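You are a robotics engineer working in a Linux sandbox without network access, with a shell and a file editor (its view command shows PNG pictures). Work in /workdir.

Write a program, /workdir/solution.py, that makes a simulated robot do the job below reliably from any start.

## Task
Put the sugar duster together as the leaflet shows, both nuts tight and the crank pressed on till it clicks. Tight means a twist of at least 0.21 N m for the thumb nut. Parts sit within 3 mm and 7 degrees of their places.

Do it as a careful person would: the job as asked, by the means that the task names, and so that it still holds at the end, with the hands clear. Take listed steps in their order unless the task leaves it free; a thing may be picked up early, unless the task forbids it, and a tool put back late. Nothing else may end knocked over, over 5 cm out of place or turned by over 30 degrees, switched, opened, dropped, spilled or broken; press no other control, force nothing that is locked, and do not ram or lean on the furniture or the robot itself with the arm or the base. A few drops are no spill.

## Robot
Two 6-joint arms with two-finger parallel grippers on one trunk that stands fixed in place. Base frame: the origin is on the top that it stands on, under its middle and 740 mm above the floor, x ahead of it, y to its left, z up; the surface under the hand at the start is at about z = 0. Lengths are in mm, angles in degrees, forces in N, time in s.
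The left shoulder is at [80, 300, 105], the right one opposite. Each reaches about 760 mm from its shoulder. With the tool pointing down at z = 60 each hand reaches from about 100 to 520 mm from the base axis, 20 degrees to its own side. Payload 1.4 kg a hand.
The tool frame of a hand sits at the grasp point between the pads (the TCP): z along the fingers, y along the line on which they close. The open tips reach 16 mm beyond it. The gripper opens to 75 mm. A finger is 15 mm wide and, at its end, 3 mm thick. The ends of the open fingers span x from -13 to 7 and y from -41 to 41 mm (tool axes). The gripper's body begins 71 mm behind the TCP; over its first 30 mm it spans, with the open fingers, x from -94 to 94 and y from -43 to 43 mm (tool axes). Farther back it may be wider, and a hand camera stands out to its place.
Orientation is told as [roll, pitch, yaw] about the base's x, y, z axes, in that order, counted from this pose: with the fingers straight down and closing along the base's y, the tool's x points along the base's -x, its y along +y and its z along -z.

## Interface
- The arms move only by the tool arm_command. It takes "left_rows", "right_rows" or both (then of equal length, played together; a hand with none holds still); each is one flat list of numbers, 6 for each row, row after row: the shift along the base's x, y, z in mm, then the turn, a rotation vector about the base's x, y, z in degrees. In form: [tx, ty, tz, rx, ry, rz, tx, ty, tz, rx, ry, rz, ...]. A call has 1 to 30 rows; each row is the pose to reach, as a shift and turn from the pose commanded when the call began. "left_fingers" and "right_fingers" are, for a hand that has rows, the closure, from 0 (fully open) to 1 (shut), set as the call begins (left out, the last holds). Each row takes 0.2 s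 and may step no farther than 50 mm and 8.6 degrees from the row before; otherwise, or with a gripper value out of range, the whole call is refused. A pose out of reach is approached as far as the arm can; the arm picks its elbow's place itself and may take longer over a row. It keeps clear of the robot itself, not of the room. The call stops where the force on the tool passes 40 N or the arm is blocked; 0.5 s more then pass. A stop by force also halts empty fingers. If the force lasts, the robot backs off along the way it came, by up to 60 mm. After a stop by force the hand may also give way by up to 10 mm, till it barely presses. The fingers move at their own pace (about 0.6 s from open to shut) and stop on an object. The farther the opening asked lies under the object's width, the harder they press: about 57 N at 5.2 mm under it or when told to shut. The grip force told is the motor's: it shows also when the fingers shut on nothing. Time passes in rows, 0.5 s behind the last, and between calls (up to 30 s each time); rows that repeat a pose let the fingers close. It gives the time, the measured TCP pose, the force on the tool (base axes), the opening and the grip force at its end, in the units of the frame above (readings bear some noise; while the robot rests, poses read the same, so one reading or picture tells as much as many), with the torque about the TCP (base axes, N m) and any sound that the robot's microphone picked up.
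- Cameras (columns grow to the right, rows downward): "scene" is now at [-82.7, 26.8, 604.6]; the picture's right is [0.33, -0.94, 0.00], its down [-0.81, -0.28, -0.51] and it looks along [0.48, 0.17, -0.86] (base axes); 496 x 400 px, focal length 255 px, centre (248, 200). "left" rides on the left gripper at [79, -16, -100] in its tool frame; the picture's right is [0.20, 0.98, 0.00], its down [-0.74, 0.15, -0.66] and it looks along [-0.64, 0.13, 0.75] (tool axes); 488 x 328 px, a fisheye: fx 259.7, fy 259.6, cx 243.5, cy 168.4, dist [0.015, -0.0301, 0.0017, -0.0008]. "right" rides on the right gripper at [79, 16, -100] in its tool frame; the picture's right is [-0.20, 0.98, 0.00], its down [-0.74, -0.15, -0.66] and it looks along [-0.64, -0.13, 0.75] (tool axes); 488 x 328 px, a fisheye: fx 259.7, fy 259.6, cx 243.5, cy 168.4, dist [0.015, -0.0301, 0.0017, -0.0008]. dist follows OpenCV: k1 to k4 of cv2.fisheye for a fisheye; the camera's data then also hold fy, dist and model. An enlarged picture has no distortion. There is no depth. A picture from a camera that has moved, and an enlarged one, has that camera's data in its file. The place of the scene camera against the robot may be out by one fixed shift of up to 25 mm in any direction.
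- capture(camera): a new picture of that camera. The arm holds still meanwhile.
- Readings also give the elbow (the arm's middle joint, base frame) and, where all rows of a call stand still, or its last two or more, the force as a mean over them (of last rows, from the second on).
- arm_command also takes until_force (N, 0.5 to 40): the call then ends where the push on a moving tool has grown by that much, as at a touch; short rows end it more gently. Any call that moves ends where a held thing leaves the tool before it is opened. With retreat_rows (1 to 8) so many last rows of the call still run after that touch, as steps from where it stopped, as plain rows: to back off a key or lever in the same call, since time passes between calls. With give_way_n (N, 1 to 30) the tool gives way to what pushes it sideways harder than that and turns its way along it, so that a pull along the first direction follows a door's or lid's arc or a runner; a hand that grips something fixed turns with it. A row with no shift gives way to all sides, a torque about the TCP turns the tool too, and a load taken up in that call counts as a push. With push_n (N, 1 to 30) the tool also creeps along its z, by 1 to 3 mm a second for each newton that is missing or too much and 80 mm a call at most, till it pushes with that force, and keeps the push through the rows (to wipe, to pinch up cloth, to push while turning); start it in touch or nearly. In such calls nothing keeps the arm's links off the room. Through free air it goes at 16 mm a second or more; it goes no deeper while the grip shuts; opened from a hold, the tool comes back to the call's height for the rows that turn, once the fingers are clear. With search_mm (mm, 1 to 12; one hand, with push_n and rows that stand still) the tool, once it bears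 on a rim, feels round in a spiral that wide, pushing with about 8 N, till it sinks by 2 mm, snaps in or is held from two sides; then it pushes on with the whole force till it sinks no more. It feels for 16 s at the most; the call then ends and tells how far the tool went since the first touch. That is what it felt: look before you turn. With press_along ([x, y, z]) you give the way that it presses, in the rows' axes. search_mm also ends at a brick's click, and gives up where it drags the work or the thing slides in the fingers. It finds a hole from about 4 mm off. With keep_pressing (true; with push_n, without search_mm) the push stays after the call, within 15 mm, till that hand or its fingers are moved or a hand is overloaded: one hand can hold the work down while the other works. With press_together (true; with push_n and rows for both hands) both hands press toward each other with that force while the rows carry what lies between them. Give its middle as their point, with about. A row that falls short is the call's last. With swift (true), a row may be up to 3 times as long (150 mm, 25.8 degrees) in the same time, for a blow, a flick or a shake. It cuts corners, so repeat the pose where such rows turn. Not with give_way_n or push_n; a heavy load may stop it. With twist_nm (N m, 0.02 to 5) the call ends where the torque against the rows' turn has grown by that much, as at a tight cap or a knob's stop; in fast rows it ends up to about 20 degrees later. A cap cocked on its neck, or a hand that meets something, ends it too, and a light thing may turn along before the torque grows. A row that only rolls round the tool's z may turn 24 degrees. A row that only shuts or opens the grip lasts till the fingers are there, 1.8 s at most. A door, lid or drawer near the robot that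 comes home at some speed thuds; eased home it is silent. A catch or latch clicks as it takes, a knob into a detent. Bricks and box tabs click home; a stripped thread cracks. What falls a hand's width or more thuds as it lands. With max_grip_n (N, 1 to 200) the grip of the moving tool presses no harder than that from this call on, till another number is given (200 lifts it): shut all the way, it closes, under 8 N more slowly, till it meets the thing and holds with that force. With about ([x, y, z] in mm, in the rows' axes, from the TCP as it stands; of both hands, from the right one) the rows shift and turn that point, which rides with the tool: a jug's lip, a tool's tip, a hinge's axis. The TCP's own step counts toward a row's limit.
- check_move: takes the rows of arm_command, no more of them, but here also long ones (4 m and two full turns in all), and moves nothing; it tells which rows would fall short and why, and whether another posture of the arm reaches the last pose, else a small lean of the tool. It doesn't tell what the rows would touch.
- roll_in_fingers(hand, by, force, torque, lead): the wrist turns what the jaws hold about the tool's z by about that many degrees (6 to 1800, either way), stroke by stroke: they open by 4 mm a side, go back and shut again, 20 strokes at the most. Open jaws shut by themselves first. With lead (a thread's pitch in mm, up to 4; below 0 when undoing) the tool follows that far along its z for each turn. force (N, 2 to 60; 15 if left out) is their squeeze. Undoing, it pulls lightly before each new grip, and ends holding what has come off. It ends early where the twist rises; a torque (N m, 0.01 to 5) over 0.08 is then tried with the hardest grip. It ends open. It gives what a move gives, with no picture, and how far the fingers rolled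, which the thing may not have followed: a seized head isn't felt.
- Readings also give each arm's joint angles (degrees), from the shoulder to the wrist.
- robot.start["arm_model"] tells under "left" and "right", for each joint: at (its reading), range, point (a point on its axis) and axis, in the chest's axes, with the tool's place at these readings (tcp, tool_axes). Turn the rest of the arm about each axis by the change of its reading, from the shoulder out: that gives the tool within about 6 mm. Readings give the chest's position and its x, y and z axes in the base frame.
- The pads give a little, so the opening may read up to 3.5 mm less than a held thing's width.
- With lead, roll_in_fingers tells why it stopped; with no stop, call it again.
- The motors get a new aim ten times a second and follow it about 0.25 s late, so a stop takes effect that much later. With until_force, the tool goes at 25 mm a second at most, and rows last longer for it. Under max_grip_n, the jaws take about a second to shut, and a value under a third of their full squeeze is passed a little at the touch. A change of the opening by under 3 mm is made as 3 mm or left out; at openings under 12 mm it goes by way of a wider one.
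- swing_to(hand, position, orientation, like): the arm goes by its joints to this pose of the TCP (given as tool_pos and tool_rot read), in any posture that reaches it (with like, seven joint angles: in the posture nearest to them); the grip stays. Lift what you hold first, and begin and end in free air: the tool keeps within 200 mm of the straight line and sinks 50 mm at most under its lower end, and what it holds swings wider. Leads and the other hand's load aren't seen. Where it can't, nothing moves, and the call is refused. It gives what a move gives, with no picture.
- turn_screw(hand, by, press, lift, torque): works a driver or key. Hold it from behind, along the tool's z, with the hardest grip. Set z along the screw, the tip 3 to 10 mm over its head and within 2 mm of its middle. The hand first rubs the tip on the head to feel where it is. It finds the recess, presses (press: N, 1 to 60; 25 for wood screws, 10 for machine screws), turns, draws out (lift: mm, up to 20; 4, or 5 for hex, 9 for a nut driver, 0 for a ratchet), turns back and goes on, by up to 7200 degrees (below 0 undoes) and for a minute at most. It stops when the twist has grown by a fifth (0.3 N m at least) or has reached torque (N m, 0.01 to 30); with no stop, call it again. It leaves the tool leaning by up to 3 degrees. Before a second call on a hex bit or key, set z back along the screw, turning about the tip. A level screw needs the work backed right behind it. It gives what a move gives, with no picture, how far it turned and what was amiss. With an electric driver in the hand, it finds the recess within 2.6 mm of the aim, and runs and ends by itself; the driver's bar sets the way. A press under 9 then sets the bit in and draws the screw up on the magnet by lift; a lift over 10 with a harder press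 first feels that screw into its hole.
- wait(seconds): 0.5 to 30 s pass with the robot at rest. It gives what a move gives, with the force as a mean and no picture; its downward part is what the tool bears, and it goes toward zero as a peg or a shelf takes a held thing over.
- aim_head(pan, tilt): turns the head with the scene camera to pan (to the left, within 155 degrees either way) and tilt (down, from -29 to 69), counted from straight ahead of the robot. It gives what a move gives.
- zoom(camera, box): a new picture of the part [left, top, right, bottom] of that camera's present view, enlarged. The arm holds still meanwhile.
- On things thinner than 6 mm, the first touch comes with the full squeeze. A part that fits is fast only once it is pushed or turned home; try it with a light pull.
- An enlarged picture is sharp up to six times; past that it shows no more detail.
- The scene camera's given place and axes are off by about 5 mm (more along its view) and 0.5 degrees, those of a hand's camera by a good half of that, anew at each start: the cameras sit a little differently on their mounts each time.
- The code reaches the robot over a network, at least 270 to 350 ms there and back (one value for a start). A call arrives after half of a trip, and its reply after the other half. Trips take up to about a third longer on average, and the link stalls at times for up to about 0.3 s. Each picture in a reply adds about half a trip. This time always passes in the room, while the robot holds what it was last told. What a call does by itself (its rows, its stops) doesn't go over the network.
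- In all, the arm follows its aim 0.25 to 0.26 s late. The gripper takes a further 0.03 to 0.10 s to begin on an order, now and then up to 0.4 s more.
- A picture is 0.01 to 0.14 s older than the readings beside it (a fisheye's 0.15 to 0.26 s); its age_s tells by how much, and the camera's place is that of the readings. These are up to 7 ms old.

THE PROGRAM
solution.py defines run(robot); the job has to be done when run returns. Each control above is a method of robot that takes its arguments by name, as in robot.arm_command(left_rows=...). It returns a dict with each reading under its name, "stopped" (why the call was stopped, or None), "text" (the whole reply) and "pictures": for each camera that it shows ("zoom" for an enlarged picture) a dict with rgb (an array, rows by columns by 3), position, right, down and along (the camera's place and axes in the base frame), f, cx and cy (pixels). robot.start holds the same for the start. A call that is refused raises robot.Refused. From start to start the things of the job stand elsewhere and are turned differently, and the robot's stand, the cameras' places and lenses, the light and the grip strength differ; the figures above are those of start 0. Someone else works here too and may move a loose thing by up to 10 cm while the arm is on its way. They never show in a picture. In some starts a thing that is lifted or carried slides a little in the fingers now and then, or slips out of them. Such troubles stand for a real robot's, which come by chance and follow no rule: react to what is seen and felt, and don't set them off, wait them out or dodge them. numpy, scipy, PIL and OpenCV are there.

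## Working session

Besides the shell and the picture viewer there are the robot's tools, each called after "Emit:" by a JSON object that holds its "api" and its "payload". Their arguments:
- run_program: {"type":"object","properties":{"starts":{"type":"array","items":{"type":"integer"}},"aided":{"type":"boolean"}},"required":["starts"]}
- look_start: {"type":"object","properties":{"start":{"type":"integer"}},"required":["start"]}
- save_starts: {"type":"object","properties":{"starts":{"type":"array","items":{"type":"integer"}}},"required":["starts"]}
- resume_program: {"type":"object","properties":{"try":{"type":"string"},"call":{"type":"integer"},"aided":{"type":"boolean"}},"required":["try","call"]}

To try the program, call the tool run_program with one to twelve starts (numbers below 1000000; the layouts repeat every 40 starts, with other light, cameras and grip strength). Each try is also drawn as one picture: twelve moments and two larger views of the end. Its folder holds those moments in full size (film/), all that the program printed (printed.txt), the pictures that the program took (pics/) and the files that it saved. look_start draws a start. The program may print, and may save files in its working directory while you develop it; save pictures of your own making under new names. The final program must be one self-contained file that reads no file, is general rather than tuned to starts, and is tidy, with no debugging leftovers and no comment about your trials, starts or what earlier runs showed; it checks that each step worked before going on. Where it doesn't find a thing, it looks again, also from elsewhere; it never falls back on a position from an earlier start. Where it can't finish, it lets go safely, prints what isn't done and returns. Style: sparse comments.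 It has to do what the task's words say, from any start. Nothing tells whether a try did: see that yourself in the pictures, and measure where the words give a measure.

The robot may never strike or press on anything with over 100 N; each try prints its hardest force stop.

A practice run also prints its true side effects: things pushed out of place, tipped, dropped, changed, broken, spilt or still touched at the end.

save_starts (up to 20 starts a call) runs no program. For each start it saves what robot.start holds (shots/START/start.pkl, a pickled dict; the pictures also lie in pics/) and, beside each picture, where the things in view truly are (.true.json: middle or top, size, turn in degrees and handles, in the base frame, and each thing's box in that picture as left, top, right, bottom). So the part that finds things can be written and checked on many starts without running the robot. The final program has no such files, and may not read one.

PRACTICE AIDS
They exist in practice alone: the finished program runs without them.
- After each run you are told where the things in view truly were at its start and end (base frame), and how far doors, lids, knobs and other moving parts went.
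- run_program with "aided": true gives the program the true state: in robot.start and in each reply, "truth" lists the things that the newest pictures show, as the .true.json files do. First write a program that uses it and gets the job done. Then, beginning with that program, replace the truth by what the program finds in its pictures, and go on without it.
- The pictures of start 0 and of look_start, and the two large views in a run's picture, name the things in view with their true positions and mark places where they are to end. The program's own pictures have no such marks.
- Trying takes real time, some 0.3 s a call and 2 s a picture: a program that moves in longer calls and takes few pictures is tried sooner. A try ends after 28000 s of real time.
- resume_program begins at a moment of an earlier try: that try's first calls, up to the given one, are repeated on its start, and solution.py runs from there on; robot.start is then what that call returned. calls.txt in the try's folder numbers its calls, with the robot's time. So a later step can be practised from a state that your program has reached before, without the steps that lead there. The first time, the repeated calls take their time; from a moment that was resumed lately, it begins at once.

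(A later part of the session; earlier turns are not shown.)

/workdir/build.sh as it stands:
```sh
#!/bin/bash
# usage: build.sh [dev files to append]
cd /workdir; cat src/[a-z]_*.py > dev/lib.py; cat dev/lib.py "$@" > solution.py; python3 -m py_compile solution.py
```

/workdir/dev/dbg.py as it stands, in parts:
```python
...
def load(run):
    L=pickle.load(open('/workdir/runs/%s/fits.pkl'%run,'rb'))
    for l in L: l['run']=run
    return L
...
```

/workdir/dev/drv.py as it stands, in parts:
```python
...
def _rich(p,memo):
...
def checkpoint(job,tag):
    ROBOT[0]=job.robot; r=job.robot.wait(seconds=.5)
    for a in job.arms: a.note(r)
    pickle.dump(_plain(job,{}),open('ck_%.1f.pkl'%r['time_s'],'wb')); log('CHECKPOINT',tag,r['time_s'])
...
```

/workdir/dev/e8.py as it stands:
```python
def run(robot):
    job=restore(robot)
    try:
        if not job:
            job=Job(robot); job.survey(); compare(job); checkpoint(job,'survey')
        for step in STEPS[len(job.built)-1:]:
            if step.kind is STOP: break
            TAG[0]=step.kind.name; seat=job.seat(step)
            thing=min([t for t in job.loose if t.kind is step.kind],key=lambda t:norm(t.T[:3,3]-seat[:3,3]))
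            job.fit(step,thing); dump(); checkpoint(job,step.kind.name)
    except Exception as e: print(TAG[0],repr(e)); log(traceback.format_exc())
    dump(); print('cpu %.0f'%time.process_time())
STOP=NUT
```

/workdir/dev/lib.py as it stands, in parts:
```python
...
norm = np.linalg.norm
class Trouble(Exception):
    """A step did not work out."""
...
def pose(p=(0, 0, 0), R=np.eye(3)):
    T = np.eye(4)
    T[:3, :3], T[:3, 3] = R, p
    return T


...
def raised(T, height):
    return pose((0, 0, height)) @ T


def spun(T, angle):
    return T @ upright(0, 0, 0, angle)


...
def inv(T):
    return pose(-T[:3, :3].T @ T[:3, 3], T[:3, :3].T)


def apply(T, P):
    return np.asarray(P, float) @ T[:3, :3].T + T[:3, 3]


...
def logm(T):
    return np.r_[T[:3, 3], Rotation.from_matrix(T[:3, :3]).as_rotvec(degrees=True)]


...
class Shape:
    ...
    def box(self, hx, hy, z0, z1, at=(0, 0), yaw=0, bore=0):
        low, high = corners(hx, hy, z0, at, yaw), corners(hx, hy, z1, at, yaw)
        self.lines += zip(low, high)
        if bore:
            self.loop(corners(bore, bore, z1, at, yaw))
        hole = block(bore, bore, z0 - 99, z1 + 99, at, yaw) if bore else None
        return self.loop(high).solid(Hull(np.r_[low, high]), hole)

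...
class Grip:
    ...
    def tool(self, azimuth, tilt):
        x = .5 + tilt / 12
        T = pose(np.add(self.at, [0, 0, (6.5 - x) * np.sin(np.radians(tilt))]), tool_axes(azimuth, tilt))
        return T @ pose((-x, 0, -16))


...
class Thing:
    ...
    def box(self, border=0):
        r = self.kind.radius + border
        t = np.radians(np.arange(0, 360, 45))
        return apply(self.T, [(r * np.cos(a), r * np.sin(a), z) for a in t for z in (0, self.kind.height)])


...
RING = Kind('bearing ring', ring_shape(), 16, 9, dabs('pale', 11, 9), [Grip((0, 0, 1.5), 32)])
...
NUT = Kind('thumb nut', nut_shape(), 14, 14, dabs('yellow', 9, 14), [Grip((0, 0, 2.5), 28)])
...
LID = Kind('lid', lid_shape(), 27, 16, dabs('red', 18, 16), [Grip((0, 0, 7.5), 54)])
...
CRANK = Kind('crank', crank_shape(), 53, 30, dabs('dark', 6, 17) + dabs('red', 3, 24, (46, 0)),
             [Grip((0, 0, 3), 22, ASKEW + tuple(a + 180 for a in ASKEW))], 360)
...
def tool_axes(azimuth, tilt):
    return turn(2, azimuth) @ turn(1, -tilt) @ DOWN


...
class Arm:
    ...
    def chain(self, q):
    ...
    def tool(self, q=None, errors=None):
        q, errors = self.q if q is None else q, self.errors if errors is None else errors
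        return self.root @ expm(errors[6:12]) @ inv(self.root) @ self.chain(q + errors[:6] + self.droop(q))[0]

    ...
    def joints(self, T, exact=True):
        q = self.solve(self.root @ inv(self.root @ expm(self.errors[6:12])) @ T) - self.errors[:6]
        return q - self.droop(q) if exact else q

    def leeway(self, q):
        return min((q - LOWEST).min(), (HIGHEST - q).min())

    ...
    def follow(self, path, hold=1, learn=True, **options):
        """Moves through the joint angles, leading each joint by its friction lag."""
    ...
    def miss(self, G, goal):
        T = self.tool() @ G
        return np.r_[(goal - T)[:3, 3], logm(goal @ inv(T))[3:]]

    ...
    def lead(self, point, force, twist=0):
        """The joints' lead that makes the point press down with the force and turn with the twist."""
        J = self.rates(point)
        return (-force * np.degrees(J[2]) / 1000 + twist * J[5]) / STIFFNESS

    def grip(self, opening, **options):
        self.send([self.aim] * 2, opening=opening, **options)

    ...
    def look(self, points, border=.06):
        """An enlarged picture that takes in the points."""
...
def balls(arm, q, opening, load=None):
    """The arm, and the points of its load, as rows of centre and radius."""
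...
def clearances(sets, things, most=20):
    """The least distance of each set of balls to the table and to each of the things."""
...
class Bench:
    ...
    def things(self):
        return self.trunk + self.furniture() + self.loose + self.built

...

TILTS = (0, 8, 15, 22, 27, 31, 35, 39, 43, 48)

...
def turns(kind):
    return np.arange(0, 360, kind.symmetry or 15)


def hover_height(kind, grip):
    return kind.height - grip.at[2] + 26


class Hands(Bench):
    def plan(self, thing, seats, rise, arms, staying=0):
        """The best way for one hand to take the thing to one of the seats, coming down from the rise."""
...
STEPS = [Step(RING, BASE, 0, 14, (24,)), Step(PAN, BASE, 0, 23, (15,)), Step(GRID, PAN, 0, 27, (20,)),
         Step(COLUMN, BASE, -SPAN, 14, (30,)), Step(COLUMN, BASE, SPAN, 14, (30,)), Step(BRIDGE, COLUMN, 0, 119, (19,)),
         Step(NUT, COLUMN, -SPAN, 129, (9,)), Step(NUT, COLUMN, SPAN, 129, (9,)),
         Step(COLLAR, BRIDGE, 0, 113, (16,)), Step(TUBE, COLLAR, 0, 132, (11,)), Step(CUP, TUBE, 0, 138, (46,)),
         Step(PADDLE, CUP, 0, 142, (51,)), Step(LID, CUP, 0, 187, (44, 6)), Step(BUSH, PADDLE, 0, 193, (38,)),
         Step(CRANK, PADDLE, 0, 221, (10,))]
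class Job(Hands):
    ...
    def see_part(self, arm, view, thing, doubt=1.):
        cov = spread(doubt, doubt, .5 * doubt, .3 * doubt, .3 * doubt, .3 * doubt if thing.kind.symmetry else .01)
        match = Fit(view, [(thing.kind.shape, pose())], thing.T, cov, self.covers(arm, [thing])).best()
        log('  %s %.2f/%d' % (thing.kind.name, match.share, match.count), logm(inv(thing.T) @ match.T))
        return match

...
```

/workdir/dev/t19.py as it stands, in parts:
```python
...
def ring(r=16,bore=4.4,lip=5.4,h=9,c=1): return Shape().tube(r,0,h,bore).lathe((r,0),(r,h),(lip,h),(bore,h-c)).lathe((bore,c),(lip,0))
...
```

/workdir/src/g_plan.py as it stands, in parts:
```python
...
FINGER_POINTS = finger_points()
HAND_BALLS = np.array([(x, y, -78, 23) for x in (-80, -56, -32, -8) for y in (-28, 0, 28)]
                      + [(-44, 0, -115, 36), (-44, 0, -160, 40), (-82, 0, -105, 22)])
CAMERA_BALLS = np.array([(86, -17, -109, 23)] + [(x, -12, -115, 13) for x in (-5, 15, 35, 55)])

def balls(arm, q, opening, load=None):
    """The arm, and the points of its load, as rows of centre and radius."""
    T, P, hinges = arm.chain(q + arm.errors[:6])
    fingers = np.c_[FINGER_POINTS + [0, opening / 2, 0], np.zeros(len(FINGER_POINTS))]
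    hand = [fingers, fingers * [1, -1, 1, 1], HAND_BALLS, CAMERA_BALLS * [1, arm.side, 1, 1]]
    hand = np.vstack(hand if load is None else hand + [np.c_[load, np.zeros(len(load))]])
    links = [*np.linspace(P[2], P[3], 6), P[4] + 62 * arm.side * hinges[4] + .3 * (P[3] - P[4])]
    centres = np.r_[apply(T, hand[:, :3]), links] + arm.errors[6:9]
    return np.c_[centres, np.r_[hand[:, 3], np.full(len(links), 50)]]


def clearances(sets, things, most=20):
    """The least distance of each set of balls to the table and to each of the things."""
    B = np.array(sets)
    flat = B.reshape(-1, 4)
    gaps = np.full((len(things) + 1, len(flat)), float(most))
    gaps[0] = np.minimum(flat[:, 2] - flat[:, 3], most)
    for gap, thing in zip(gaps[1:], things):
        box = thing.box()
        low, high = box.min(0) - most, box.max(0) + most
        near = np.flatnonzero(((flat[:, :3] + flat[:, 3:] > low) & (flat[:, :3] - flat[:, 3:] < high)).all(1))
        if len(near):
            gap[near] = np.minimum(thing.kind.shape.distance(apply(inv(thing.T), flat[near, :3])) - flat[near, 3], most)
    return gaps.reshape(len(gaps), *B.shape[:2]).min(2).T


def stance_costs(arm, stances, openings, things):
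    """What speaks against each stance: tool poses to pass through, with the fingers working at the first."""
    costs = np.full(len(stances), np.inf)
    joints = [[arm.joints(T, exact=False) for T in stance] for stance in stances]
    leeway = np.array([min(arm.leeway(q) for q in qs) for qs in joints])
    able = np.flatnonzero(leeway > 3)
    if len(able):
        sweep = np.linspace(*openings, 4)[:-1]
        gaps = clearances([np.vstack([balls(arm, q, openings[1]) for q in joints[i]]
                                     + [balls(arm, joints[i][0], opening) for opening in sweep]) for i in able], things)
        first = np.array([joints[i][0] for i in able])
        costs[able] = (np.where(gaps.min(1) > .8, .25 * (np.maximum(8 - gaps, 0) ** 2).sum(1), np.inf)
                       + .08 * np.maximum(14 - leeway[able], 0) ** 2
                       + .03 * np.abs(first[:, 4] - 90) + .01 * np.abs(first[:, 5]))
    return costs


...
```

```bash
cd /workdir && cut -c1-200 runs/017_start3/log.txt | tail -22; tail -5 runs/017_start3/calls.txt; ls runs/017_start3
```

```text
found crank [ 398.83 -124.24    2.51] 0.79/76
found paddle [352.3  -84.65   2.54] 0.75/105
found spout collar [ 302.92 -369.1     2.47] 0.74/108
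found column [503.66 360.62   3.98] 0.73/100
shift [-12.09  -7.23   0.  ] [ 0.    0.   -0.62]
  tray 0.97/168 [ 5.59  4.06  0.09 -0.   -0.   -0.3 ]
  tray 0.95/186 [-3.03 -7.5   0.01  0.    0.    2.62]
vs truth base [-11.   5.   0.]; bearing ring [-12.   7.   0.]; catch pan [-10.   9.   0.]; wire grid [-8.  9.  0.]; bridge [-12.   2.  -0.]; column [-9.  7.  0.]; column [-12.   4.   0.]; spout collar
CHECKPOINT survey 137.2
Traceback (most recent call last):
  File "solution.py", line 1519, in run
    job.fit(step,thing); dump(); checkpoint(job,step.kind.name)
    ~~~~~~~^^^^^^^^^^^^
  File "solution.py", line 1423, in fit
    plan = self.fetch(thing, seats, step.gates[0])
  File "solution.py", line 1298, in fetch
    self.relay(thing, seats, rise)
    ~~~~~~~~~~^^^^^^^^^^^^^^^^^^^^
  File "solution.py", line 1279, in relay
    raise Trouble(f'no hand can take the {kind.name} to its place')
<run_path>.Trouble: no hand can take the bearing ring to its place

45 143.3 s arm_command
46 145.2 s aim_head
47 145.6 s zoom
48 147.4 s aim_head
49 147.8 s zoom
calls.txt
ck_137.2.pkl
film
film.png
fits.pkl
log.txt
pics
printed.txt
sends.pkl
solution.py
```

```bash
cd /workdir && python3 - <<'E'
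p='src/d_parts.py'; s=open(p).read()
s=s.replace("""        T = pose(np.add(self.at, [0, 0, (6.5 - x) * np.sin(np.radians(tilt))]), tool_axes(azimuth, tilt))
        return T @ pose((-x, 0, -16))""","""        rise = max((corner - x) * np.sin(np.radians(tilt)) for corner in (-5, 6.5))
        return pose(np.add(self.at, [0, 0, rise]), tool_axes(azimuth, tilt)) @ pose((-x, 0, -16))""")
open(p,'w').write(s)
p='src/i_hands.py'; s=open(p).read()
s=s.replace("TILTS = (0, 8, 15, 22, 27, 31, 35, 39, 43, 48)","TILTS = (15, 8, 22, 0, 27, 31, 35, 39, -8, 43, 48, -16, -24)")
open(p,'w').write(s)
E
cat > dev/off.py <<'E'
import sys,os,glob,pickle,time
os.makedirs('/tmp/off',exist_ok=True); os.chdir('/tmp/off')
exec(compile(open('/workdir/dev/lib.py').read(),'lib','exec')); exec(compile(open('/workdir/dev/drv.py').read(),'drv','exec'))
def log(*a): print(*a)
def state(run,k=0):
    fs=sorted(glob.glob('/workdir/runs/%s/ck_*.pkl'%run),key=lambda f:float(f.split('ck_')[1][:-4]))
    job=_rich(pickle.load(open(fs[k],'rb')),{}); job.views=[]; return job
def tilt_of(G): return np.degrees(np.arcsin(np.clip(-G[2,0],-1,1)))
def told(p): return p and '%s t%.0f o%.0f c%.1f'%(p.arm.hand[0],tilt_of(p.tool),p.opening,p.cost)
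E
./build.sh dev/drv.py dev/e8.py; cat > /tmp/a.py <<'E'
exec(open('/workdir/dev/off.py').read())
job=state('017_start3')
for step in STEPS:
    seat=job.seat(step); thing=min([t for t in job.loose if t.kind is step.kind],key=lambda t:norm(t.T[:3,3]-seat[:3,3]))
    t=time.time(); p=job.plan(thing,[spun(seat,a) for a in (turns(step.kind) if step.kind is not CRANK else (0,180))],step.gates[0],job.arms)
    print(step.kind.name,told(p),'%.1fs'%(time.time()-t),thing.T[:3,3])
    job.loose.remove(thing); thing.T=seat; job.built.append(thing)
E
python3 /tmp/a.py
```

```text
bearing ring None 0.9s [157.84 292.19   0.  ]
catch pan l t15 o38 c7.3 1.0s [289.59 439.64   4.  ]
wire grid l t15 o50 c1.2 0.3s [444.7 460.2   4. ]
column l t22 o34 c1.8 0.1s [489.55 295.24   4.  ]
column l t22 o34 c1.4 0.1s [491.58 353.39   4.  ]
bridge r t43 o75 c8.9 0.9s [ 476.11 -207.67   11.98]
thumb nut None 0.6s [321.88 328.27   4.  ]
thumb nut None 0.5s [436.83 369.14   4.  ]
spout collar None 0.5s [ 290.84 -376.33    0.  ]
hopper tube l t48 o57 c17.2 1.1s [ 164.34 -319.2     0.  ]
sieve cup l t31 o72 c10.5 0.5s [  88.4  -125.63    0.  ]
paddle r t48 o26 c5.1 0.3s [340.22 -91.88   4.  ]
lid None 0.2s [ 322.2  -196.16    4.  ]
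bush None 0.2s [ 413.29 -278.15    4.  ]
crank r t43 o40 c16.1 0.7s [ 386.75 -131.47    4.  ]
```

```bash
cd /workdir && cat >> dev/off.py <<'E'
def why(job,thing,Ts,arm,opening,heights):
    kind=thing.kind; others=[t for t in job.things() if t is not thing]; grip=kind.grips[0]; out=[]
    for tilt in sorted(TILTS):
        best=(-99,'far')
        for T in Ts:
          for az in grip.azimuths:
            G=grip.tool(az,tilt); qs=[arm.joints(raised(T@G,h)) for h in heights]
            if min(arm.leeway(q) for q in qs)>3:
                g=clearances([np.vstack([balls(arm,q,opening) for q in qs]+[balls(arm,qs[0],grip.width)])],others)[0]
                best=max(best,(g.min(),(['table']+[t.kind.name for t in others])[g.argmin()]))
        if best[1]!='far': out.append('%d:%.1f %s'%(tilt,*best))
    print(kind.name,arm.hand,'; '.join(out))
E
cat > /tmp/a.py <<'E'
exec(open('/workdir/dev/off.py').read())
job=state('017_start3')
for step in STEPS:
    seat=job.seat(step); thing=min([t for t in job.loose if t.kind is step.kind],key=lambda t:norm(t.T[:3,3]-seat[:3,3])); k=step.kind
    if k in (RING,NUT,LID):
      for arm in job.arms:
        why(job,thing,[spun(thing.T,a) for a in turns(k)],arm,k.grips[0].width+9,(0,hover_height(k,k.grips[0])))
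        print('   seat',end=' ');why(job,thing,[spun(seat,a) for a in turns(k)],arm,k.grips[0].width+9,(0,step.gates[0]+14))
    job.loose.remove(thing); thing.T=seat; job.built.append(thing)
print(job.arms[0].errors,job.arms[1].errors)
E
python3 /tmp/a.py
```

```text
bearing ring left -24:1.2 table; -16:1.5 table; -8:1.7 table; 0:1.9 table; 8:2.2 table; 15:-0.3 shoulder; 22:-1.9 shoulder; 27:-2.0 shoulder; 31:-1.5 shoulder; 35:-7.1 shoulder; 39:-7.7 shoulder; 43:-19.6 shoulder
   seat bearing ring left -24:1.8 base; -16:1.7 base; -8:1.6 base; 0:1.5 base; 8:1.5 base; 15:1.7 base; 22:2.0 base; 27:2.2 base; 31:2.3 base; 35:2.5 base; 39:2.6 base; 43:2.7 base; 48:2.9 base
bearing ring right 35:-2.9 shoulder; 39:-3.2 shoulder; 43:-0.7 shoulder; 48:7.4 shoulder
   seat bearing ring right -24:6.0 base; -16:6.0 base; -8:5.8 base; 0:5.7 base; 15:6.1 base; 22:6.3 base; 27:6.4 base; 31:6.6 base; 35:6.7 base; 39:6.8 base; 43:6.9 base; 48:6.8 base
thumb nut left -24:6.1 table; -16:6.0 table; -8:5.8 table; 0:5.8 table; 8:5.8 table; 15:6.1 table; 22:6.4 table; 27:6.6 table; 31:6.9 table; 35:7.1 table; 39:7.3 table; 43:7.5 table; 48:7.0 table
   seat thumb nut left -24:3.2 bridge; -16:3.0 bridge; 15:2.8 bridge; 22:3.2 bridge; 27:3.4 bridge; 31:3.6 bridge; 35:3.9 bridge; 39:4.1 bridge; 43:4.3 bridge; 48:4.5 bridge
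thumb nut right 
   seat thumb nut right -24:5.2 bridge; -16:5.0 bridge; -8:4.8 bridge; 15:4.8 bridge; 22:5.1 bridge; 27:5.4 bridge; 31:5.6 bridge; 35:5.8 bridge; 39:6.0 bridge; 43:6.3 bridge; 48:6.5 bridge
thumb nut left -24:6.0 table; -16:5.9 table; -8:5.8 table; 0:5.7 table; 8:5.8 table; 15:5.9 table; 22:6.1 table; 27:6.3 table; 31:6.4 table; 35:6.6 table; 39:6.7 table; 43:6.8 table; 48:6.8 table
   seat thumb nut left -24:2.6 bridge; -16:2.4 bridge; -8:2.2 bridge; 0:1.9 bridge; 8:2.0 bridge; 15:2.2 bridge; 22:2.6 bridge; 27:2.9 bridge; 31:3.1 bridge; 35:3.3 bridge; 39:3.6 bridge; 43:3.8 bridge; 48:4.1 bridge
thumb nut right 
   seat thumb nut right 43:9.4 bridge; 48:9.6 column
lid left 27:14.3 table; 31:14.5 table; 35:14.7 table; 39:14.8 table; 43:14.8 table; 48:4.6 hopper tray
   seat lid left 27:2.0 sieve cup; 31:2.2 sieve cup; 35:2.5 sieve cup; 39:2.7 sieve cup; 43:3.0 sieve cup; 48:3.3 sieve cup
lid right -24:11.4 table; -16:11.4 table; -8:11.2 table; 0:11.2 table; 8:11.3 table; 15:11.3 table; 22:11.6 table; 27:11.8 table; 31:12.0 table; 35:12.3 table; 39:12.5 table; 43:12.7 table; 48:2.6 hopper tray
   seat lid right 43:7.1 sieve cup; 48:7.4 sieve cup
[-0.16  0.31 -0.57  2.63 -1.86 -3.59  0.51  4.83 -0.91 -0.12 -0.72  0.   -0.2  -1.42  2.85 -0.17  0.06  0.08] [-0.22  0.36  0.13  2.97 -1.81  4.1   3.22 -4.02  0.82 -0.3  -0.78 -0.    0.56 -3.24 -1.54  0.03 -0.07 -0.08]
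```

```bash
cd /workdir && python3 - <<'E'
p='src/g_plan.py'; s=open(p).read()
a=s.index('def balls'); b=s.index('def clearances')
s=s[:a]+'''def hand_balls(arm, T, opening, load=None):
    """The hand at this pose, and the points of its load, as rows of centre and radius."""
    fingers = np.c_[FINGER_POINTS + [0, opening / 2, 0], np.zeros(len(FINGER_POINTS))]
    hand = [fingers, fingers * [1, -1, 1, 1], HAND_BALLS, CAMERA_BALLS * [1, arm.side, 1, 1]]
    hand = np.vstack(hand if load is None else hand + [np.c_[load, np.zeros(len(load))]])
    return np.c_[apply(T, hand[:, :3]), hand[:, 3]]


def link_balls(arm, q):
    _, P, hinges = arm.chain(q + arm.errors[:6])
    centres = [*np.linspace(P[2], P[3], 6), P[4] + 62 * arm.side * hinges[4] + .3 * (P[3] - P[4])]
    return np.c_[centres + arm.errors[6:9], np.full(len(centres), 50)]


def balls(arm, q, opening, load=None):
    return np.r_[hand_balls(arm, arm.tool(q), opening, load), link_balls(arm, q)]


'''+s[b:]
s=s.replace('''        gaps = clearances([np.vstack([balls(arm, q, openings[1]) for q in joints[i]]
                                     + [balls(arm, joints[i][0], opening) for opening in sweep]) for i in able], things)
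''','''        gaps = clearances([np.vstack([hand_balls(arm, T, openings[1]) for T in stances[i]]
                                     + [hand_balls(arm, stances[i][0], opening) for opening in sweep]
                                     + [link_balls(arm, joints[i][0])]) for i in able], things)
''')
open(p,'w').write(s)
E
./build.sh dev/drv.py dev/e8.py; cat > /tmp/a.py <<'E'
exec(open('/workdir/dev/off.py').read())
job=state('017_start3')
for step in STEPS:
    seat=job.seat(step); thing=min([t for t in job.loose if t.kind is step.kind],key=lambda t:norm(t.T[:3,3]-seat[:3,3]))
    t=time.time(); p=job.plan(thing,[spun(seat,a) for a in (turns(step.kind) if step.kind is not CRANK else (0,180))],step.gates[0],job.arms)
    print(step.kind.name,told(p),'%.1fs'%(time.time()-t),thing.T[:3,3])
    job.loose.remove(thing); thing.T=seat; job.built.append(thing)
E
python3 /tmp/a.py; echo 017_start3 > dev/resume.txt; grep -n "137.2" runs/017_start3/calls.txt
```

```text
bearing ring l t-0 o50 c21.6 2.6s [157.84 292.19   0.  ]
catch pan l t15 o38 c1.2 0.3s [289.59 439.64   4.  ]
wire grid l t15 o50 c0.9 0.3s [444.7 460.2   4. ]
column l t22 o34 c1.8 0.1s [489.55 295.24   4.  ]
column l t22 o34 c1.4 0.1s [491.58 353.39   4.  ]
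bridge r t39 o75 c6.6 0.9s [ 476.11 -207.67   11.98]
thumb nut l t22 o46 c9.1 0.7s [321.88 328.27   4.  ]
thumb nut l t15 o46 c8.3 0.5s [436.83 369.14   4.  ]
spout collar None 0.5s [ 290.84 -376.33    0.  ]
hopper tube None 0.9s [ 164.34 -319.2     0.  ]
sieve cup l t31 o72 c9.1 0.4s [  88.4  -125.63    0.  ]
paddle l t35 o26 c3.7 0.2s [340.22 -91.88   4.  ]
lid l t31 o72 c12.8 0.3s [ 322.2  -196.16    4.  ]
bush r t43 o42 c14.3 0.4s [ 413.29 -278.15    4.  ]
crank l t35 o40 c4.9 0.3s [ 386.75 -131.47    4.  ]
44:44 137.2 s wait
```

Emit:
{"api": "resume_program", "payload": {"try": "017_start3", "call": 44, "aided": true}}

```text
start 3: the program ran to its end; ended at 460 s after 179 calls; force stops 0; side effects: none; picture: runs/018_start3/film.png
truly, at the start (base frame, mm): duster base middle [353.0, 97.0, 22.0], turned -89.0 degrees; bearing ring middle [170.0, 285.0, 5.0], turned 141.0 degrees; catch pan middle [300.0, 431.0, 16.0], turned -101.0 degrees; wire grid middle [453.0, 451.0, 17.0], turned -89.0 degrees; hopper bridge middle [488.0, -210.0, 17.0], turned -90.0 degrees; square column middle [501.0, 346.0, 66.0], turned -89.0 degrees; square column middle [502.0, 291.0, 66.0], turned -89.0 degrees; spout collar middle [304.0, -379.0, 15.0], turned 44.0 degrees; hopper tube middle [177.0, -322.0, 26.0], turned -166.0 degrees; sieve cup middle [103.0, -130.0, 28.0], turned 90.0 degrees; stirring paddle middle [352.0, -97.0, 49.0], turned -84.0 degrees; hopper lid middle [333.0, -198.0, 12.0], turned 81.0 degrees; shaft bush middle [425.0, -279.0, 14.0], turned -70.0 degrees; thumb nut middle [332.0, 320.0, 11.0], turned -89.0 degrees; thumb nut middle [445.0, 362.0, 11.0], turned -179.0 degrees; crank handle middle [407.0, -156.0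, 19.0], turned -71.0 degrees
truly, at the end (base frame, mm): duster base middle [353.0, 97.0, 22.0], turned -89.0 degrees; catch pan middle [353.0, 97.0, 35.0], turned -176.0 degrees; wire grid middle [354.0, 97.0, 40.0], turned -151.0 degrees; hopper bridge middle [354.0, 96.0, 124.0], turned -89.0 degrees; square column middle [352.0, 196.0, 76.0], turned -89.0 degrees; square column middle [354.0, 0.0, 76.0], turned -180.0 degrees; sieve cup middle [103.0, -130.0, 28.0], turned 90.0 degrees; stirring paddle middle [352.0, -97.0, 49.0], turned -84.0 degrees; hopper lid middle [333.0, -198.0, 12.0], turned 81.0 degrees; thumb nut middle [332.0, 320.0, 11.0], turned -89.0 degrees; thumb nut middle [445.0, 362.0, 11.0], turned -179.0 degrees; crank handle middle [407.0, -156.0, 19.0], turned -71.0 degrees; napkin middle [607.0, 126.0, 21.0], its own corners [[715.0, 84.0, 1.0], [666.0, 187.0, 1.0], [638.0, 203.0, 1.0], [479.0, 45.0, 1.0]], 25% lying open; pan tray middle [376.0, 390.0, 12.0], turned -89.0 degrees; hopper tray middle [370.0, -210.0, 7.0], turned -90.0 degrees
cpu 23
```

```bash
cd /workdir && grep -v "nudge\|spot\|tray" runs/018_start3/log.txt | cut -c1-150
```

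```text
RESTORED /workdir/runs/017_start3/ck_137.2.pkl 137.2
bearing ring left cost 21.0 tilt 0 50 151.0
  at grip [-0.54  0.43 -0.49  0.62 -0.92  0.24]
  opening 30.5 32
  load 0.87/356 [ 0.96 -0.33 -0.39  0.14 -0.01  0.  ]
  assembly 0.92/284 [-0.61  2.13  0.51 -0.07 -0.14 -0.26]
  load 0.93/351 [-0.04 -0.01  0.06 -0.01  0.    0.  ]
  load 0.94/362 [ 0.05 -0.02 -0.11 -0.01  0.03 -0.  ]
  over gate [-0.74 -1.19 -4.33  0.15 -0.48 -0.95]
  sink to 19 short -0.83 [ 0.09  0.9   0.83  0.33  0.05 -0.72] [ 5.6 -3.9  0.9]
  sink to 0 short -0.07 [ 0.1   0.95  0.07  0.48  0.14 -0.48] [0.  0.1 3.3]
  assembly 0.86/434 [-0.92  0.09  1.77 -0.13 -0.07  0.02]
  bearing ring 0.95/409 [-0.46  0.39 -0.17  0.03 -0.05 -0.  ]
  PLACED [   0.6     0.05   13.83   -0.05   -0.07 -135.  ]
CHECKPOINT bearing ring 198.8
catch pan left cost 1.2 tilt 15 38 205.4
  at grip [-0.48 -0.02 -1.2  -0.35  0.37  1.07]
  opening 19.0 20
  load 0.88/703 [ 0.29  0.22  1.02 -0.06  0.02 -0.  ]
  assembly 0.77/248 [-1.77  0.05  0.6  -0.04 -0.06 -0.04]
  load 0.89/749 [ 0.02 -0.   -0.03  0.01  0.01 -0.  ]
  load 0.87/749 [ 0.02  0.    0.03 -0.   -0.03  0.  ]
  over gate [-0.14 -0.16 -2.   -0.02 -1.43  0.97]
  sink to 10 short -0.29 [-1.41 -1.01  0.29 -0.1   0.19  0.02] [ 5.6 -2.8  0. ]
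  sink to 0 short -0.27 [-0.95 -0.94  0.27 -0.05  0.46 -0.09] [-0.5 -0.3  1.8]
  assembly 0.78/694 [ 1.38 -2.11  1.21 -0.23  0.16  0.29]
  catch pan 0.88/806 [-0.14  0.05  0.15  0.16 -0.04  0.  ]
  PLACED [   0.14    0.06   23.15    0.03   -0.2  -135.  ]
CHECKPOINT catch pan 245.2
wire grid left cost 1.0 tilt 15 50 251.2
  at grip [ 1.83  0.95 -1.42 -0.33  0.21  0.64]
  opening 30.0 32
  load 0.76/1513 [-1.42  0.01  0.92  0.08  1.22 -0.  ]
  assembly 0.68/628 [-0.84  1.21  0.2  -0.04  0.2  -0.18]
  load 0.67/1607 [ 0.15  0.32  0.53  0.7  -0.62 -0.  ]
  catch pan 0.74/705 [ 0.02  0.01  0.24 -0.07 -0.01 -0.  ]
  load 0.68/1608 [-0.09  0.04  0.07  0.05  0.1   0.  ]
  catch pan 0.78/724 [-0.09 -0.41 -0.29  0.    0.04 -0.  ]
  over gate [ 0.01 -0.09 -1.68  0.08  0.1  -0.02]
  sink to 15 short -2.01 [0.78 0.64 2.01 0.13 0.17 0.15] [1.5 1.2 2.4]
  sink to 0 short 1.01 [ 0.71  0.99 -1.01  0.13  0.22  0.41] [-0.3  0.3  2.4]
  assembly 0.75/1416 [-0.06 -0.5   1.27 -0.12  0.17  0.16]
  wire grid 0.71/1824 [ 0.34  0.47 -0.07 -0.54  0.3   0.  ]
  PLACED [  -0.03   -0.16   26.93    0.09    0.78 -135.  ]
CHECKPOINT wire grid 302.3
column left cost 2.3 tilt 22 34 305.9
  at grip [ 0.65  0.2  -0.21 -0.11 -0.11  0.15]
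  opening 15.2 16
  load 0.85/230 [ 0.17 -0.29 -0.36 -0.32 -0.1  -0.42]
  assembly 0.81/697 [ 0.03  0.88  0.88 -0.04  0.04 -0.24]
  load 0.87/220 [-0.05  0.11  0.14  0.08 -0.12  0.18]
  load 0.89/228 [-0.08  0.03  0.09  0.04 -0.07  0.07]
  over gate [ 0.25 -0.3  -3.73 -0.19 -0.48  0.23]
  sink to 25 short -1.91 [-0.09 -0.47  1.91 -0.25 -0.07  0.13] [ 4.5 -3.8  1.2]
  sink to 0 short 1.23 [ 0.51 -0.52 -1.23 -0.12  0.01  0.09] [ 6.2 -4.   2.5]
  sink to 0 short -0.07 [ 0.12 -1.55  0.07 -0.15 -0.16 -0.08] [ 0.3 -0.4  4.7]
  assembly 0.81/699 [ 1.26 -0.35  0.48 -0.02  0.01  0.23]
  column 0.87/230 [-0.7  -0.47  0.61  0.   -0.09 -0.1 ]
  PLACED [-97.3    0.47  14.61   0.14   0.   179.9 ]
CHECKPOINT column 353.6
column left cost 2.0 tilt 22 34 358.2
  at grip [-0.77  1.32  1.06 -0.27 -0.17  0.51]
  opening 15.2 16
  load 0.86/234 [ 0.   -0.22 -0.47  0.55 -0.07 -0.33]
  assembly 0.80/1320 [ 0.34 -1.37  0.42 -0.1  -0.1  -0.04]
  load 0.85/230 [-0.01 -0.02  0.04  0.02 -0.03  0.05]
  load 0.85/230 [-0.02 -0.    0.   -0.01 -0.    0.04]
  over gate [-0.29  0.28 -3.02 -0.14 -0.85  0.46]
  sink to 25 short 0.31 [ 0.46  0.2  -0.31  0.01  0.06  0.13] [ 4.9 -1.8  1.3]
  sink to 0 short -0.69 [ 0.64 -0.41  0.69 -0.16 -0.11 -0.2 ] [ 0.5 -0.1  4.8]
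  assembly 0.79/1375 [ 0.86 -0.54 -0.44 -0.05 -0.04  0.13]
  column 0.90/241 [-0.33  0.28  0.3   0.07 -0.12  0.06]
  PLACED [ 98.28   0.33  14.3   -0.04  -0.15 -89.94]
CHECKPOINT column 405.4
bridge right cost 6.9 tilt 39 75 416.1
  at grip [-0.56  0.69 -1.09  0.12  1.08  0.27]
  opening 62.0 64
  load 0.73/276 [-0.99 -1.24  1.03  0.17  0.02 -0.81]
  assembly 0.72/1397 [-0.19 -0.41  0.4   0.05 -0.09 -0.16]
  load 0.73/283 [ 0.1  -0.18 -0.08 -0.11  0.06 -0.26]
  column 0.76/93 [ 0.6  -0.18 -0.07  0.03  0.04 -0.01]
  column 0.60/72 [-0.06  0.01 -0.02  0.   -0.   -0.  ]
  load 0.73/283 [ 0.13 -0.28 -0.07 -0.07  0.05 -0.25]
  column 0.67/94 [ 0.37  0.3   0.05 -0.03  0.1  -0.03]
  column 0.56/72 [ 0.86 -0.51  0.01  0.06  0.1   0.  ]
  over gate [-0.45  0.09 -1.77 -0.01 -0.63 -0.02]
  sink to 14 short -0.66 [-0.58  0.27  0.66  0.23 -0.34 -0.  ] [4.1 6.9 2. ]
  sink to 0 short 0.97 [-1.08 -0.5  -0.97  0.08 -0.08 -0.08] [4.9 6.6 2.2]
  assembly 0.73/1295 [-0.02 -0.6   0.37  0.05 -0.01  0.4 ]
  bridge 0.74/310 [-0.52 -0.45 -0.18 -0.08  0.01 -0.17]
  PLACED [ -0.96  -0.47 118.82  -0.08   0.01  -0.39]
CHECKPOINT bridge 459.7
```

View /workdir/runs/018_start3/film.png

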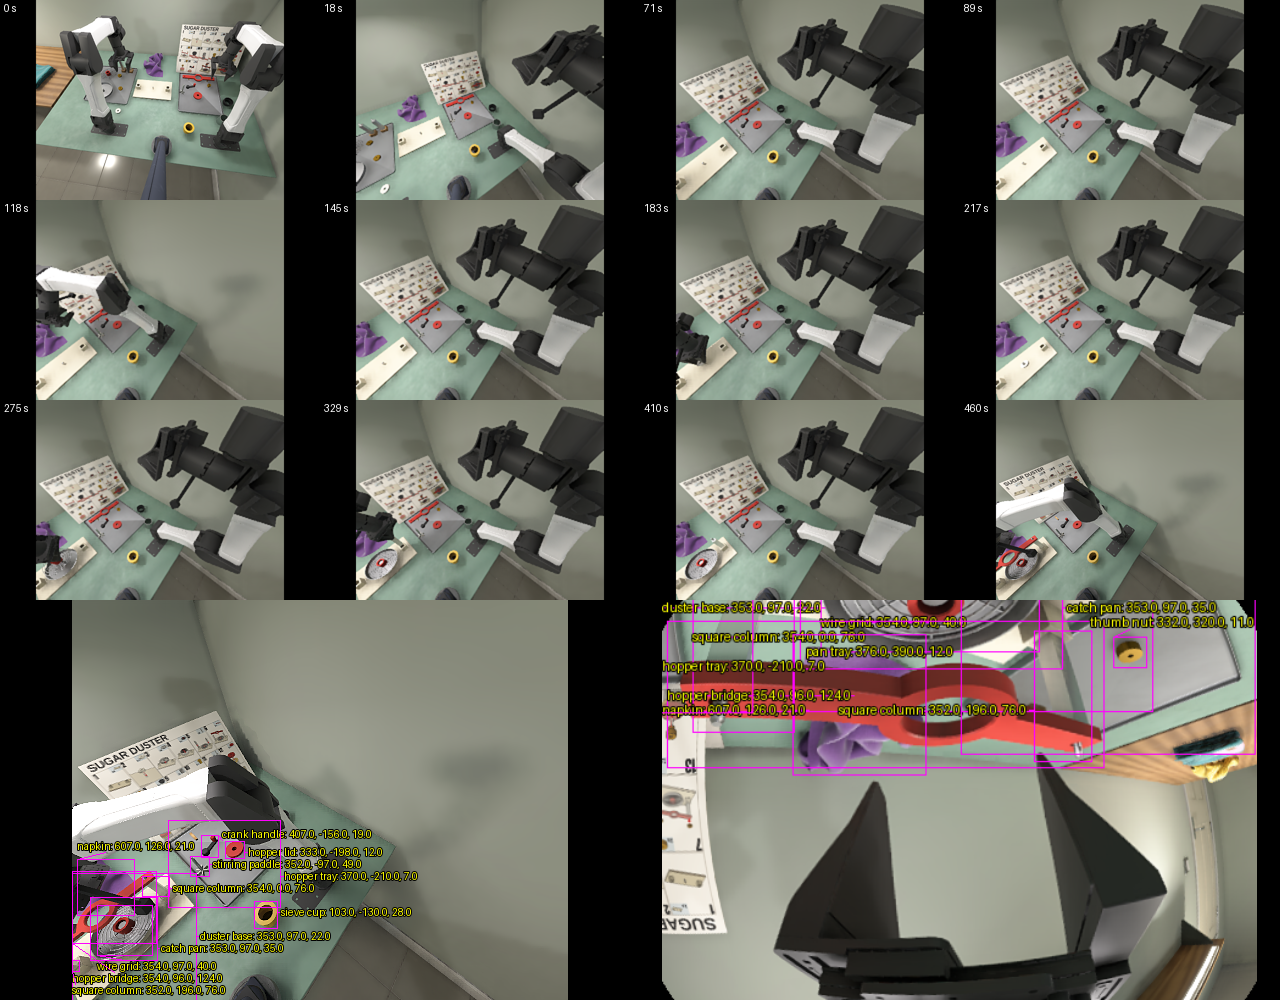

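```bash
cd /workdir
cat > dev/e10.py <<'E'
def arc(job,arm,goal,G,opening):
    A=np.arange(-180,181,6); others=[t for t in job.things() if t.kind is not NUT]
    ok=np.array([arm.leeway(arm.joints(raised(spun(goal,a),9)@G))>5 and arm.leeway(arm.joints(spun(goal,a)@G))>5 for a in A])
    i=j=30
    while i>0 and ok[i-1]: i-=1
    while j<60 and ok[j+1]: j+=1
    return A[i],A[j]
def screw(self,step,plan,goal):
    arm=plan.arm; G=inv(self.load.T); nut=self.load.thing
    lo,hi=arc(self,arm,goal,G,40); log('arc',lo,hi,arm.q)
    def rep(tag,a,h): 
        log(tag,'a',a,'h %.1f'%h,'miss',arm.miss(inv(G),raised(spun(goal,a),h)),'F',arm.force,'M',arm.torque,arm.opening,arm.reply.get('sound'))
    def sweep(a,b,h,force,**k):
        n=1+int(abs(b-a)/7)
        arm.follow([arm.joints(raised(spun(goal,x),h)@G)+arm.lead(goal[:3,3],force) for x in np.linspace(a,b,n+1)[1:]],learn=False,hold=2,**k); rep('  sweep',b,h)
    rep('start',0,9)
    sweep(0,0,7,2); h=7-arm.miss(inv(G),raised(goal,7))[2]
    hi=min(hi,90); lo=max(lo,hi-180)
    sweep(0,hi,h,2)
    for a,b in zip(np.linspace(hi,lo,5),np.linspace(hi,lo,5)[1:]): sweep(a,b,h-.5,3)
    sweep(lo,lo,h+4,0); log(arm.reply['text'][:600])
    sweep(lo,lo,h,0)
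    nut.T=raised(goal,h); self.load=None; self.built.append(nut); G=NUT.grips[0].tool(0,tilt_of(plan.tool)); G=raised(G,2)
    for k in range(14):
        arm.grip(38); sweep(lo,hi,h,0)
        m=self.see_part(arm,arm.look(nut.box(6)),nut,2); nut.T=m.T; h=logm(inv(goal)@m.T)[2]; log('STROKE',k,logm(inv(goal)@m.T))
        arm.grip(0,max_grip_n=200); sweep(hi,lo,h-.5,2)
        if abs(arm.miss(inv(G),spun(goal,lo))[5])>5: break
    arm.grip(38); checkpoint(self,'nut'); raise Trouble('done')
Job.screw=screw
def tilt_of(G): return np.degrees(np.arcsin(np.clip(-G[2,0],-1,1)))
STOP=None
E
./build.sh dev/drv.py dev/e8.py dev/e10.py; echo 018_start3 > dev/resume.txt; grep "459.7" runs/018_start3/calls.txt
```

```text
223 459.7 s wait
```

Emit:
{"api": "resume_program", "payload": {"try": "018_start3", "call": 179, "aided": true}}

```text
start 3: the program ran to its end; ended at 448 s after 31 calls; force stops 0; side effects: duster tray is still touched; picture: runs/019_start3/film.png
truly, at the start (base frame, mm): duster base middle [353.0, 97.0, 22.0], turned -89.0 degrees; bearing ring middle [170.0, 285.0, 5.0], turned 141.0 degrees; catch pan middle [300.0, 431.0, 16.0], turned -101.0 degrees; wire grid middle [453.0, 451.0, 17.0], turned -89.0 degrees; hopper bridge middle [488.0, -210.0, 17.0], turned -90.0 degrees; square column middle [501.0, 346.0, 66.0], turned -89.0 degrees; square column middle [502.0, 291.0, 66.0], turned -89.0 degrees; spout collar middle [304.0, -379.0, 15.0], turned 44.0 degrees; hopper tube middle [177.0, -322.0, 26.0], turned -166.0 degrees; sieve cup middle [103.0, -130.0, 28.0], turned 90.0 degrees; stirring paddle middle [352.0, -97.0, 49.0], turned -84.0 degrees; hopper lid middle [333.0, -198.0, 12.0], turned 81.0 degrees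; shaft bush middle [425.0, -279.0, 14.0], turned -70.0 degrees; thumb nut middle [332.0, 320.0, 11.0], turned -89.0 degrees; thumb nut middle [445.0, 362.0, 11.0], turned -179.0 degrees; crank handle middle [407.0, -156.0, 19.0], turned -71.0 degrees
truly, at the end (base frame, mm): duster base middle [353.0, 97.0, 22.0], turned -89.0 degrees; catch pan middle [353.0, 97.0, 35.0], turned -176.0 degrees; wire grid middle [354.0, 97.0, 40.0], turned -151.0 degrees; hopper bridge middle [353.0, 96.0, 99.0], turned -89.0 degrees; square column middle [354.0, 0.0, 76.0], turned -179.0 degrees; spout collar middle [304.0, -379.0, 15.0], turned 44.0 degrees; hopper tube middle [177.0, -322.0, 26.0], turned -166.0 degrees; sieve cup middle [103.0, -130.0, 28.0], turned 90.0 degrees; stirring paddle middle [352.0, -97.0, 49.0], turned -84.0 degrees; hopper lid middle [333.0, -198.0, 12.0], turned 81.0 degrees; shaft bush middle [425.0, -279.0, 14.0], turned -70.0 degrees; thumb nut middle [445.0, 362.0, 11.0], turned -179.0 degrees; crank handle middle [407.0, -156.0, 19.0], turned -71.0 degrees; pan tray middle [376.0, 390.0, 12.0], turned -89.0 degrees; napkin middle [607.0, 126.0, 21.0], its own corners [[715.0, 84.0, 1.0], [666.0, 187.0, 1.0], [638.0, 203.0, 1.0], [479.0, 45.0, 1.0]], 25% lying open
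thumb nut Trouble('the thumb nut is not where it was seen')
cpu 6
```

Emit:
{"api": "resume_program", "payload": {"try": "018_start3", "call": 223, "aided": true}}

```text
start 3: the program ran to its end; ended at 736 s after 103 calls; force stops 0; side effects: none; picture: runs/020_start3/film.png
truly, at the start (base frame, mm): duster base middle [353.0, 97.0, 22.0], turned -89.0 degrees; bearing ring middle [170.0, 285.0, 5.0], turned 141.0 degrees; catch pan middle [300.0, 431.0, 16.0], turned -101.0 degrees; wire grid middle [453.0, 451.0, 17.0], turned -89.0 degrees; hopper bridge middle [488.0, -210.0, 17.0], turned -90.0 degrees; square column middle [501.0, 346.0, 66.0], turned -89.0 degrees; square column middle [502.0, 291.0, 66.0], turned -89.0 degrees; spout collar middle [304.0, -379.0, 15.0], turned 44.0 degrees; hopper tube middle [177.0, -322.0, 26.0], turned -166.0 degrees; sieve cup middle [103.0, -130.0, 28.0], turned 90.0 degrees; stirring paddle middle [352.0, -97.0, 49.0], turned -84.0 degrees; hopper lid middle [333.0, -198.0, 12.0], turned 81.0 degrees; shaft bush middle [425.0, -279.0, 14.0], turned -70.0 degrees; thumb nut middle [332.0, 320.0, 11.0], turned -89.0 degrees; thumb nut middle [445.0, 362.0, 11.0], turned -179.0 degrees; crank handle middle [407.0, -156.0, 19.0], turned -71.0 degrees
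truly, at the end (base frame, mm): duster base middle [353.0, 97.0, 22.0], turned -89.0 degrees; catch pan middle [353.0, 97.0, 35.0], turned -176.0 degrees; wire grid middle [354.0, 97.0, 40.0], turned -151.0 degrees; hopper bridge middle [353.0, 97.0, 124.0], turned -89.0 degrees; square column middle [352.0, 195.0, 76.0], turned -90.0 degrees; square column middle [354.0, -1.0, 76.0], turned 179.0 degrees; spout collar middle [304.0, -379.0, 15.0], turned 44.0 degrees; hopper tube middle [177.0, -322.0, 26.0], turned -166.0 degrees; sieve cup middle [103.0, -130.0, 28.0], turned 90.0 degrees; stirring paddle middle [352.0, -97.0, 49.0], turned -84.0 degrees; hopper lid middle [333.0, -198.0, 12.0], turned 81.0 degrees; shaft bush middle [425.0, -279.0, 14.0], turned -70.0 degrees; thumb nut middle [354.0, -1.0, 136.0], turned -26.0 degrees; thumb nut middle [445.0, 362.0, 11.0], turned -179.0 degrees; crank handle middle [407.0, -156.0, 19.0], turned -71.0 degrees; hopper tray middle [370.0, -210.0, 7.0], turned -90.0 degrees
thumb nut Trouble('done')
cpu 10
```

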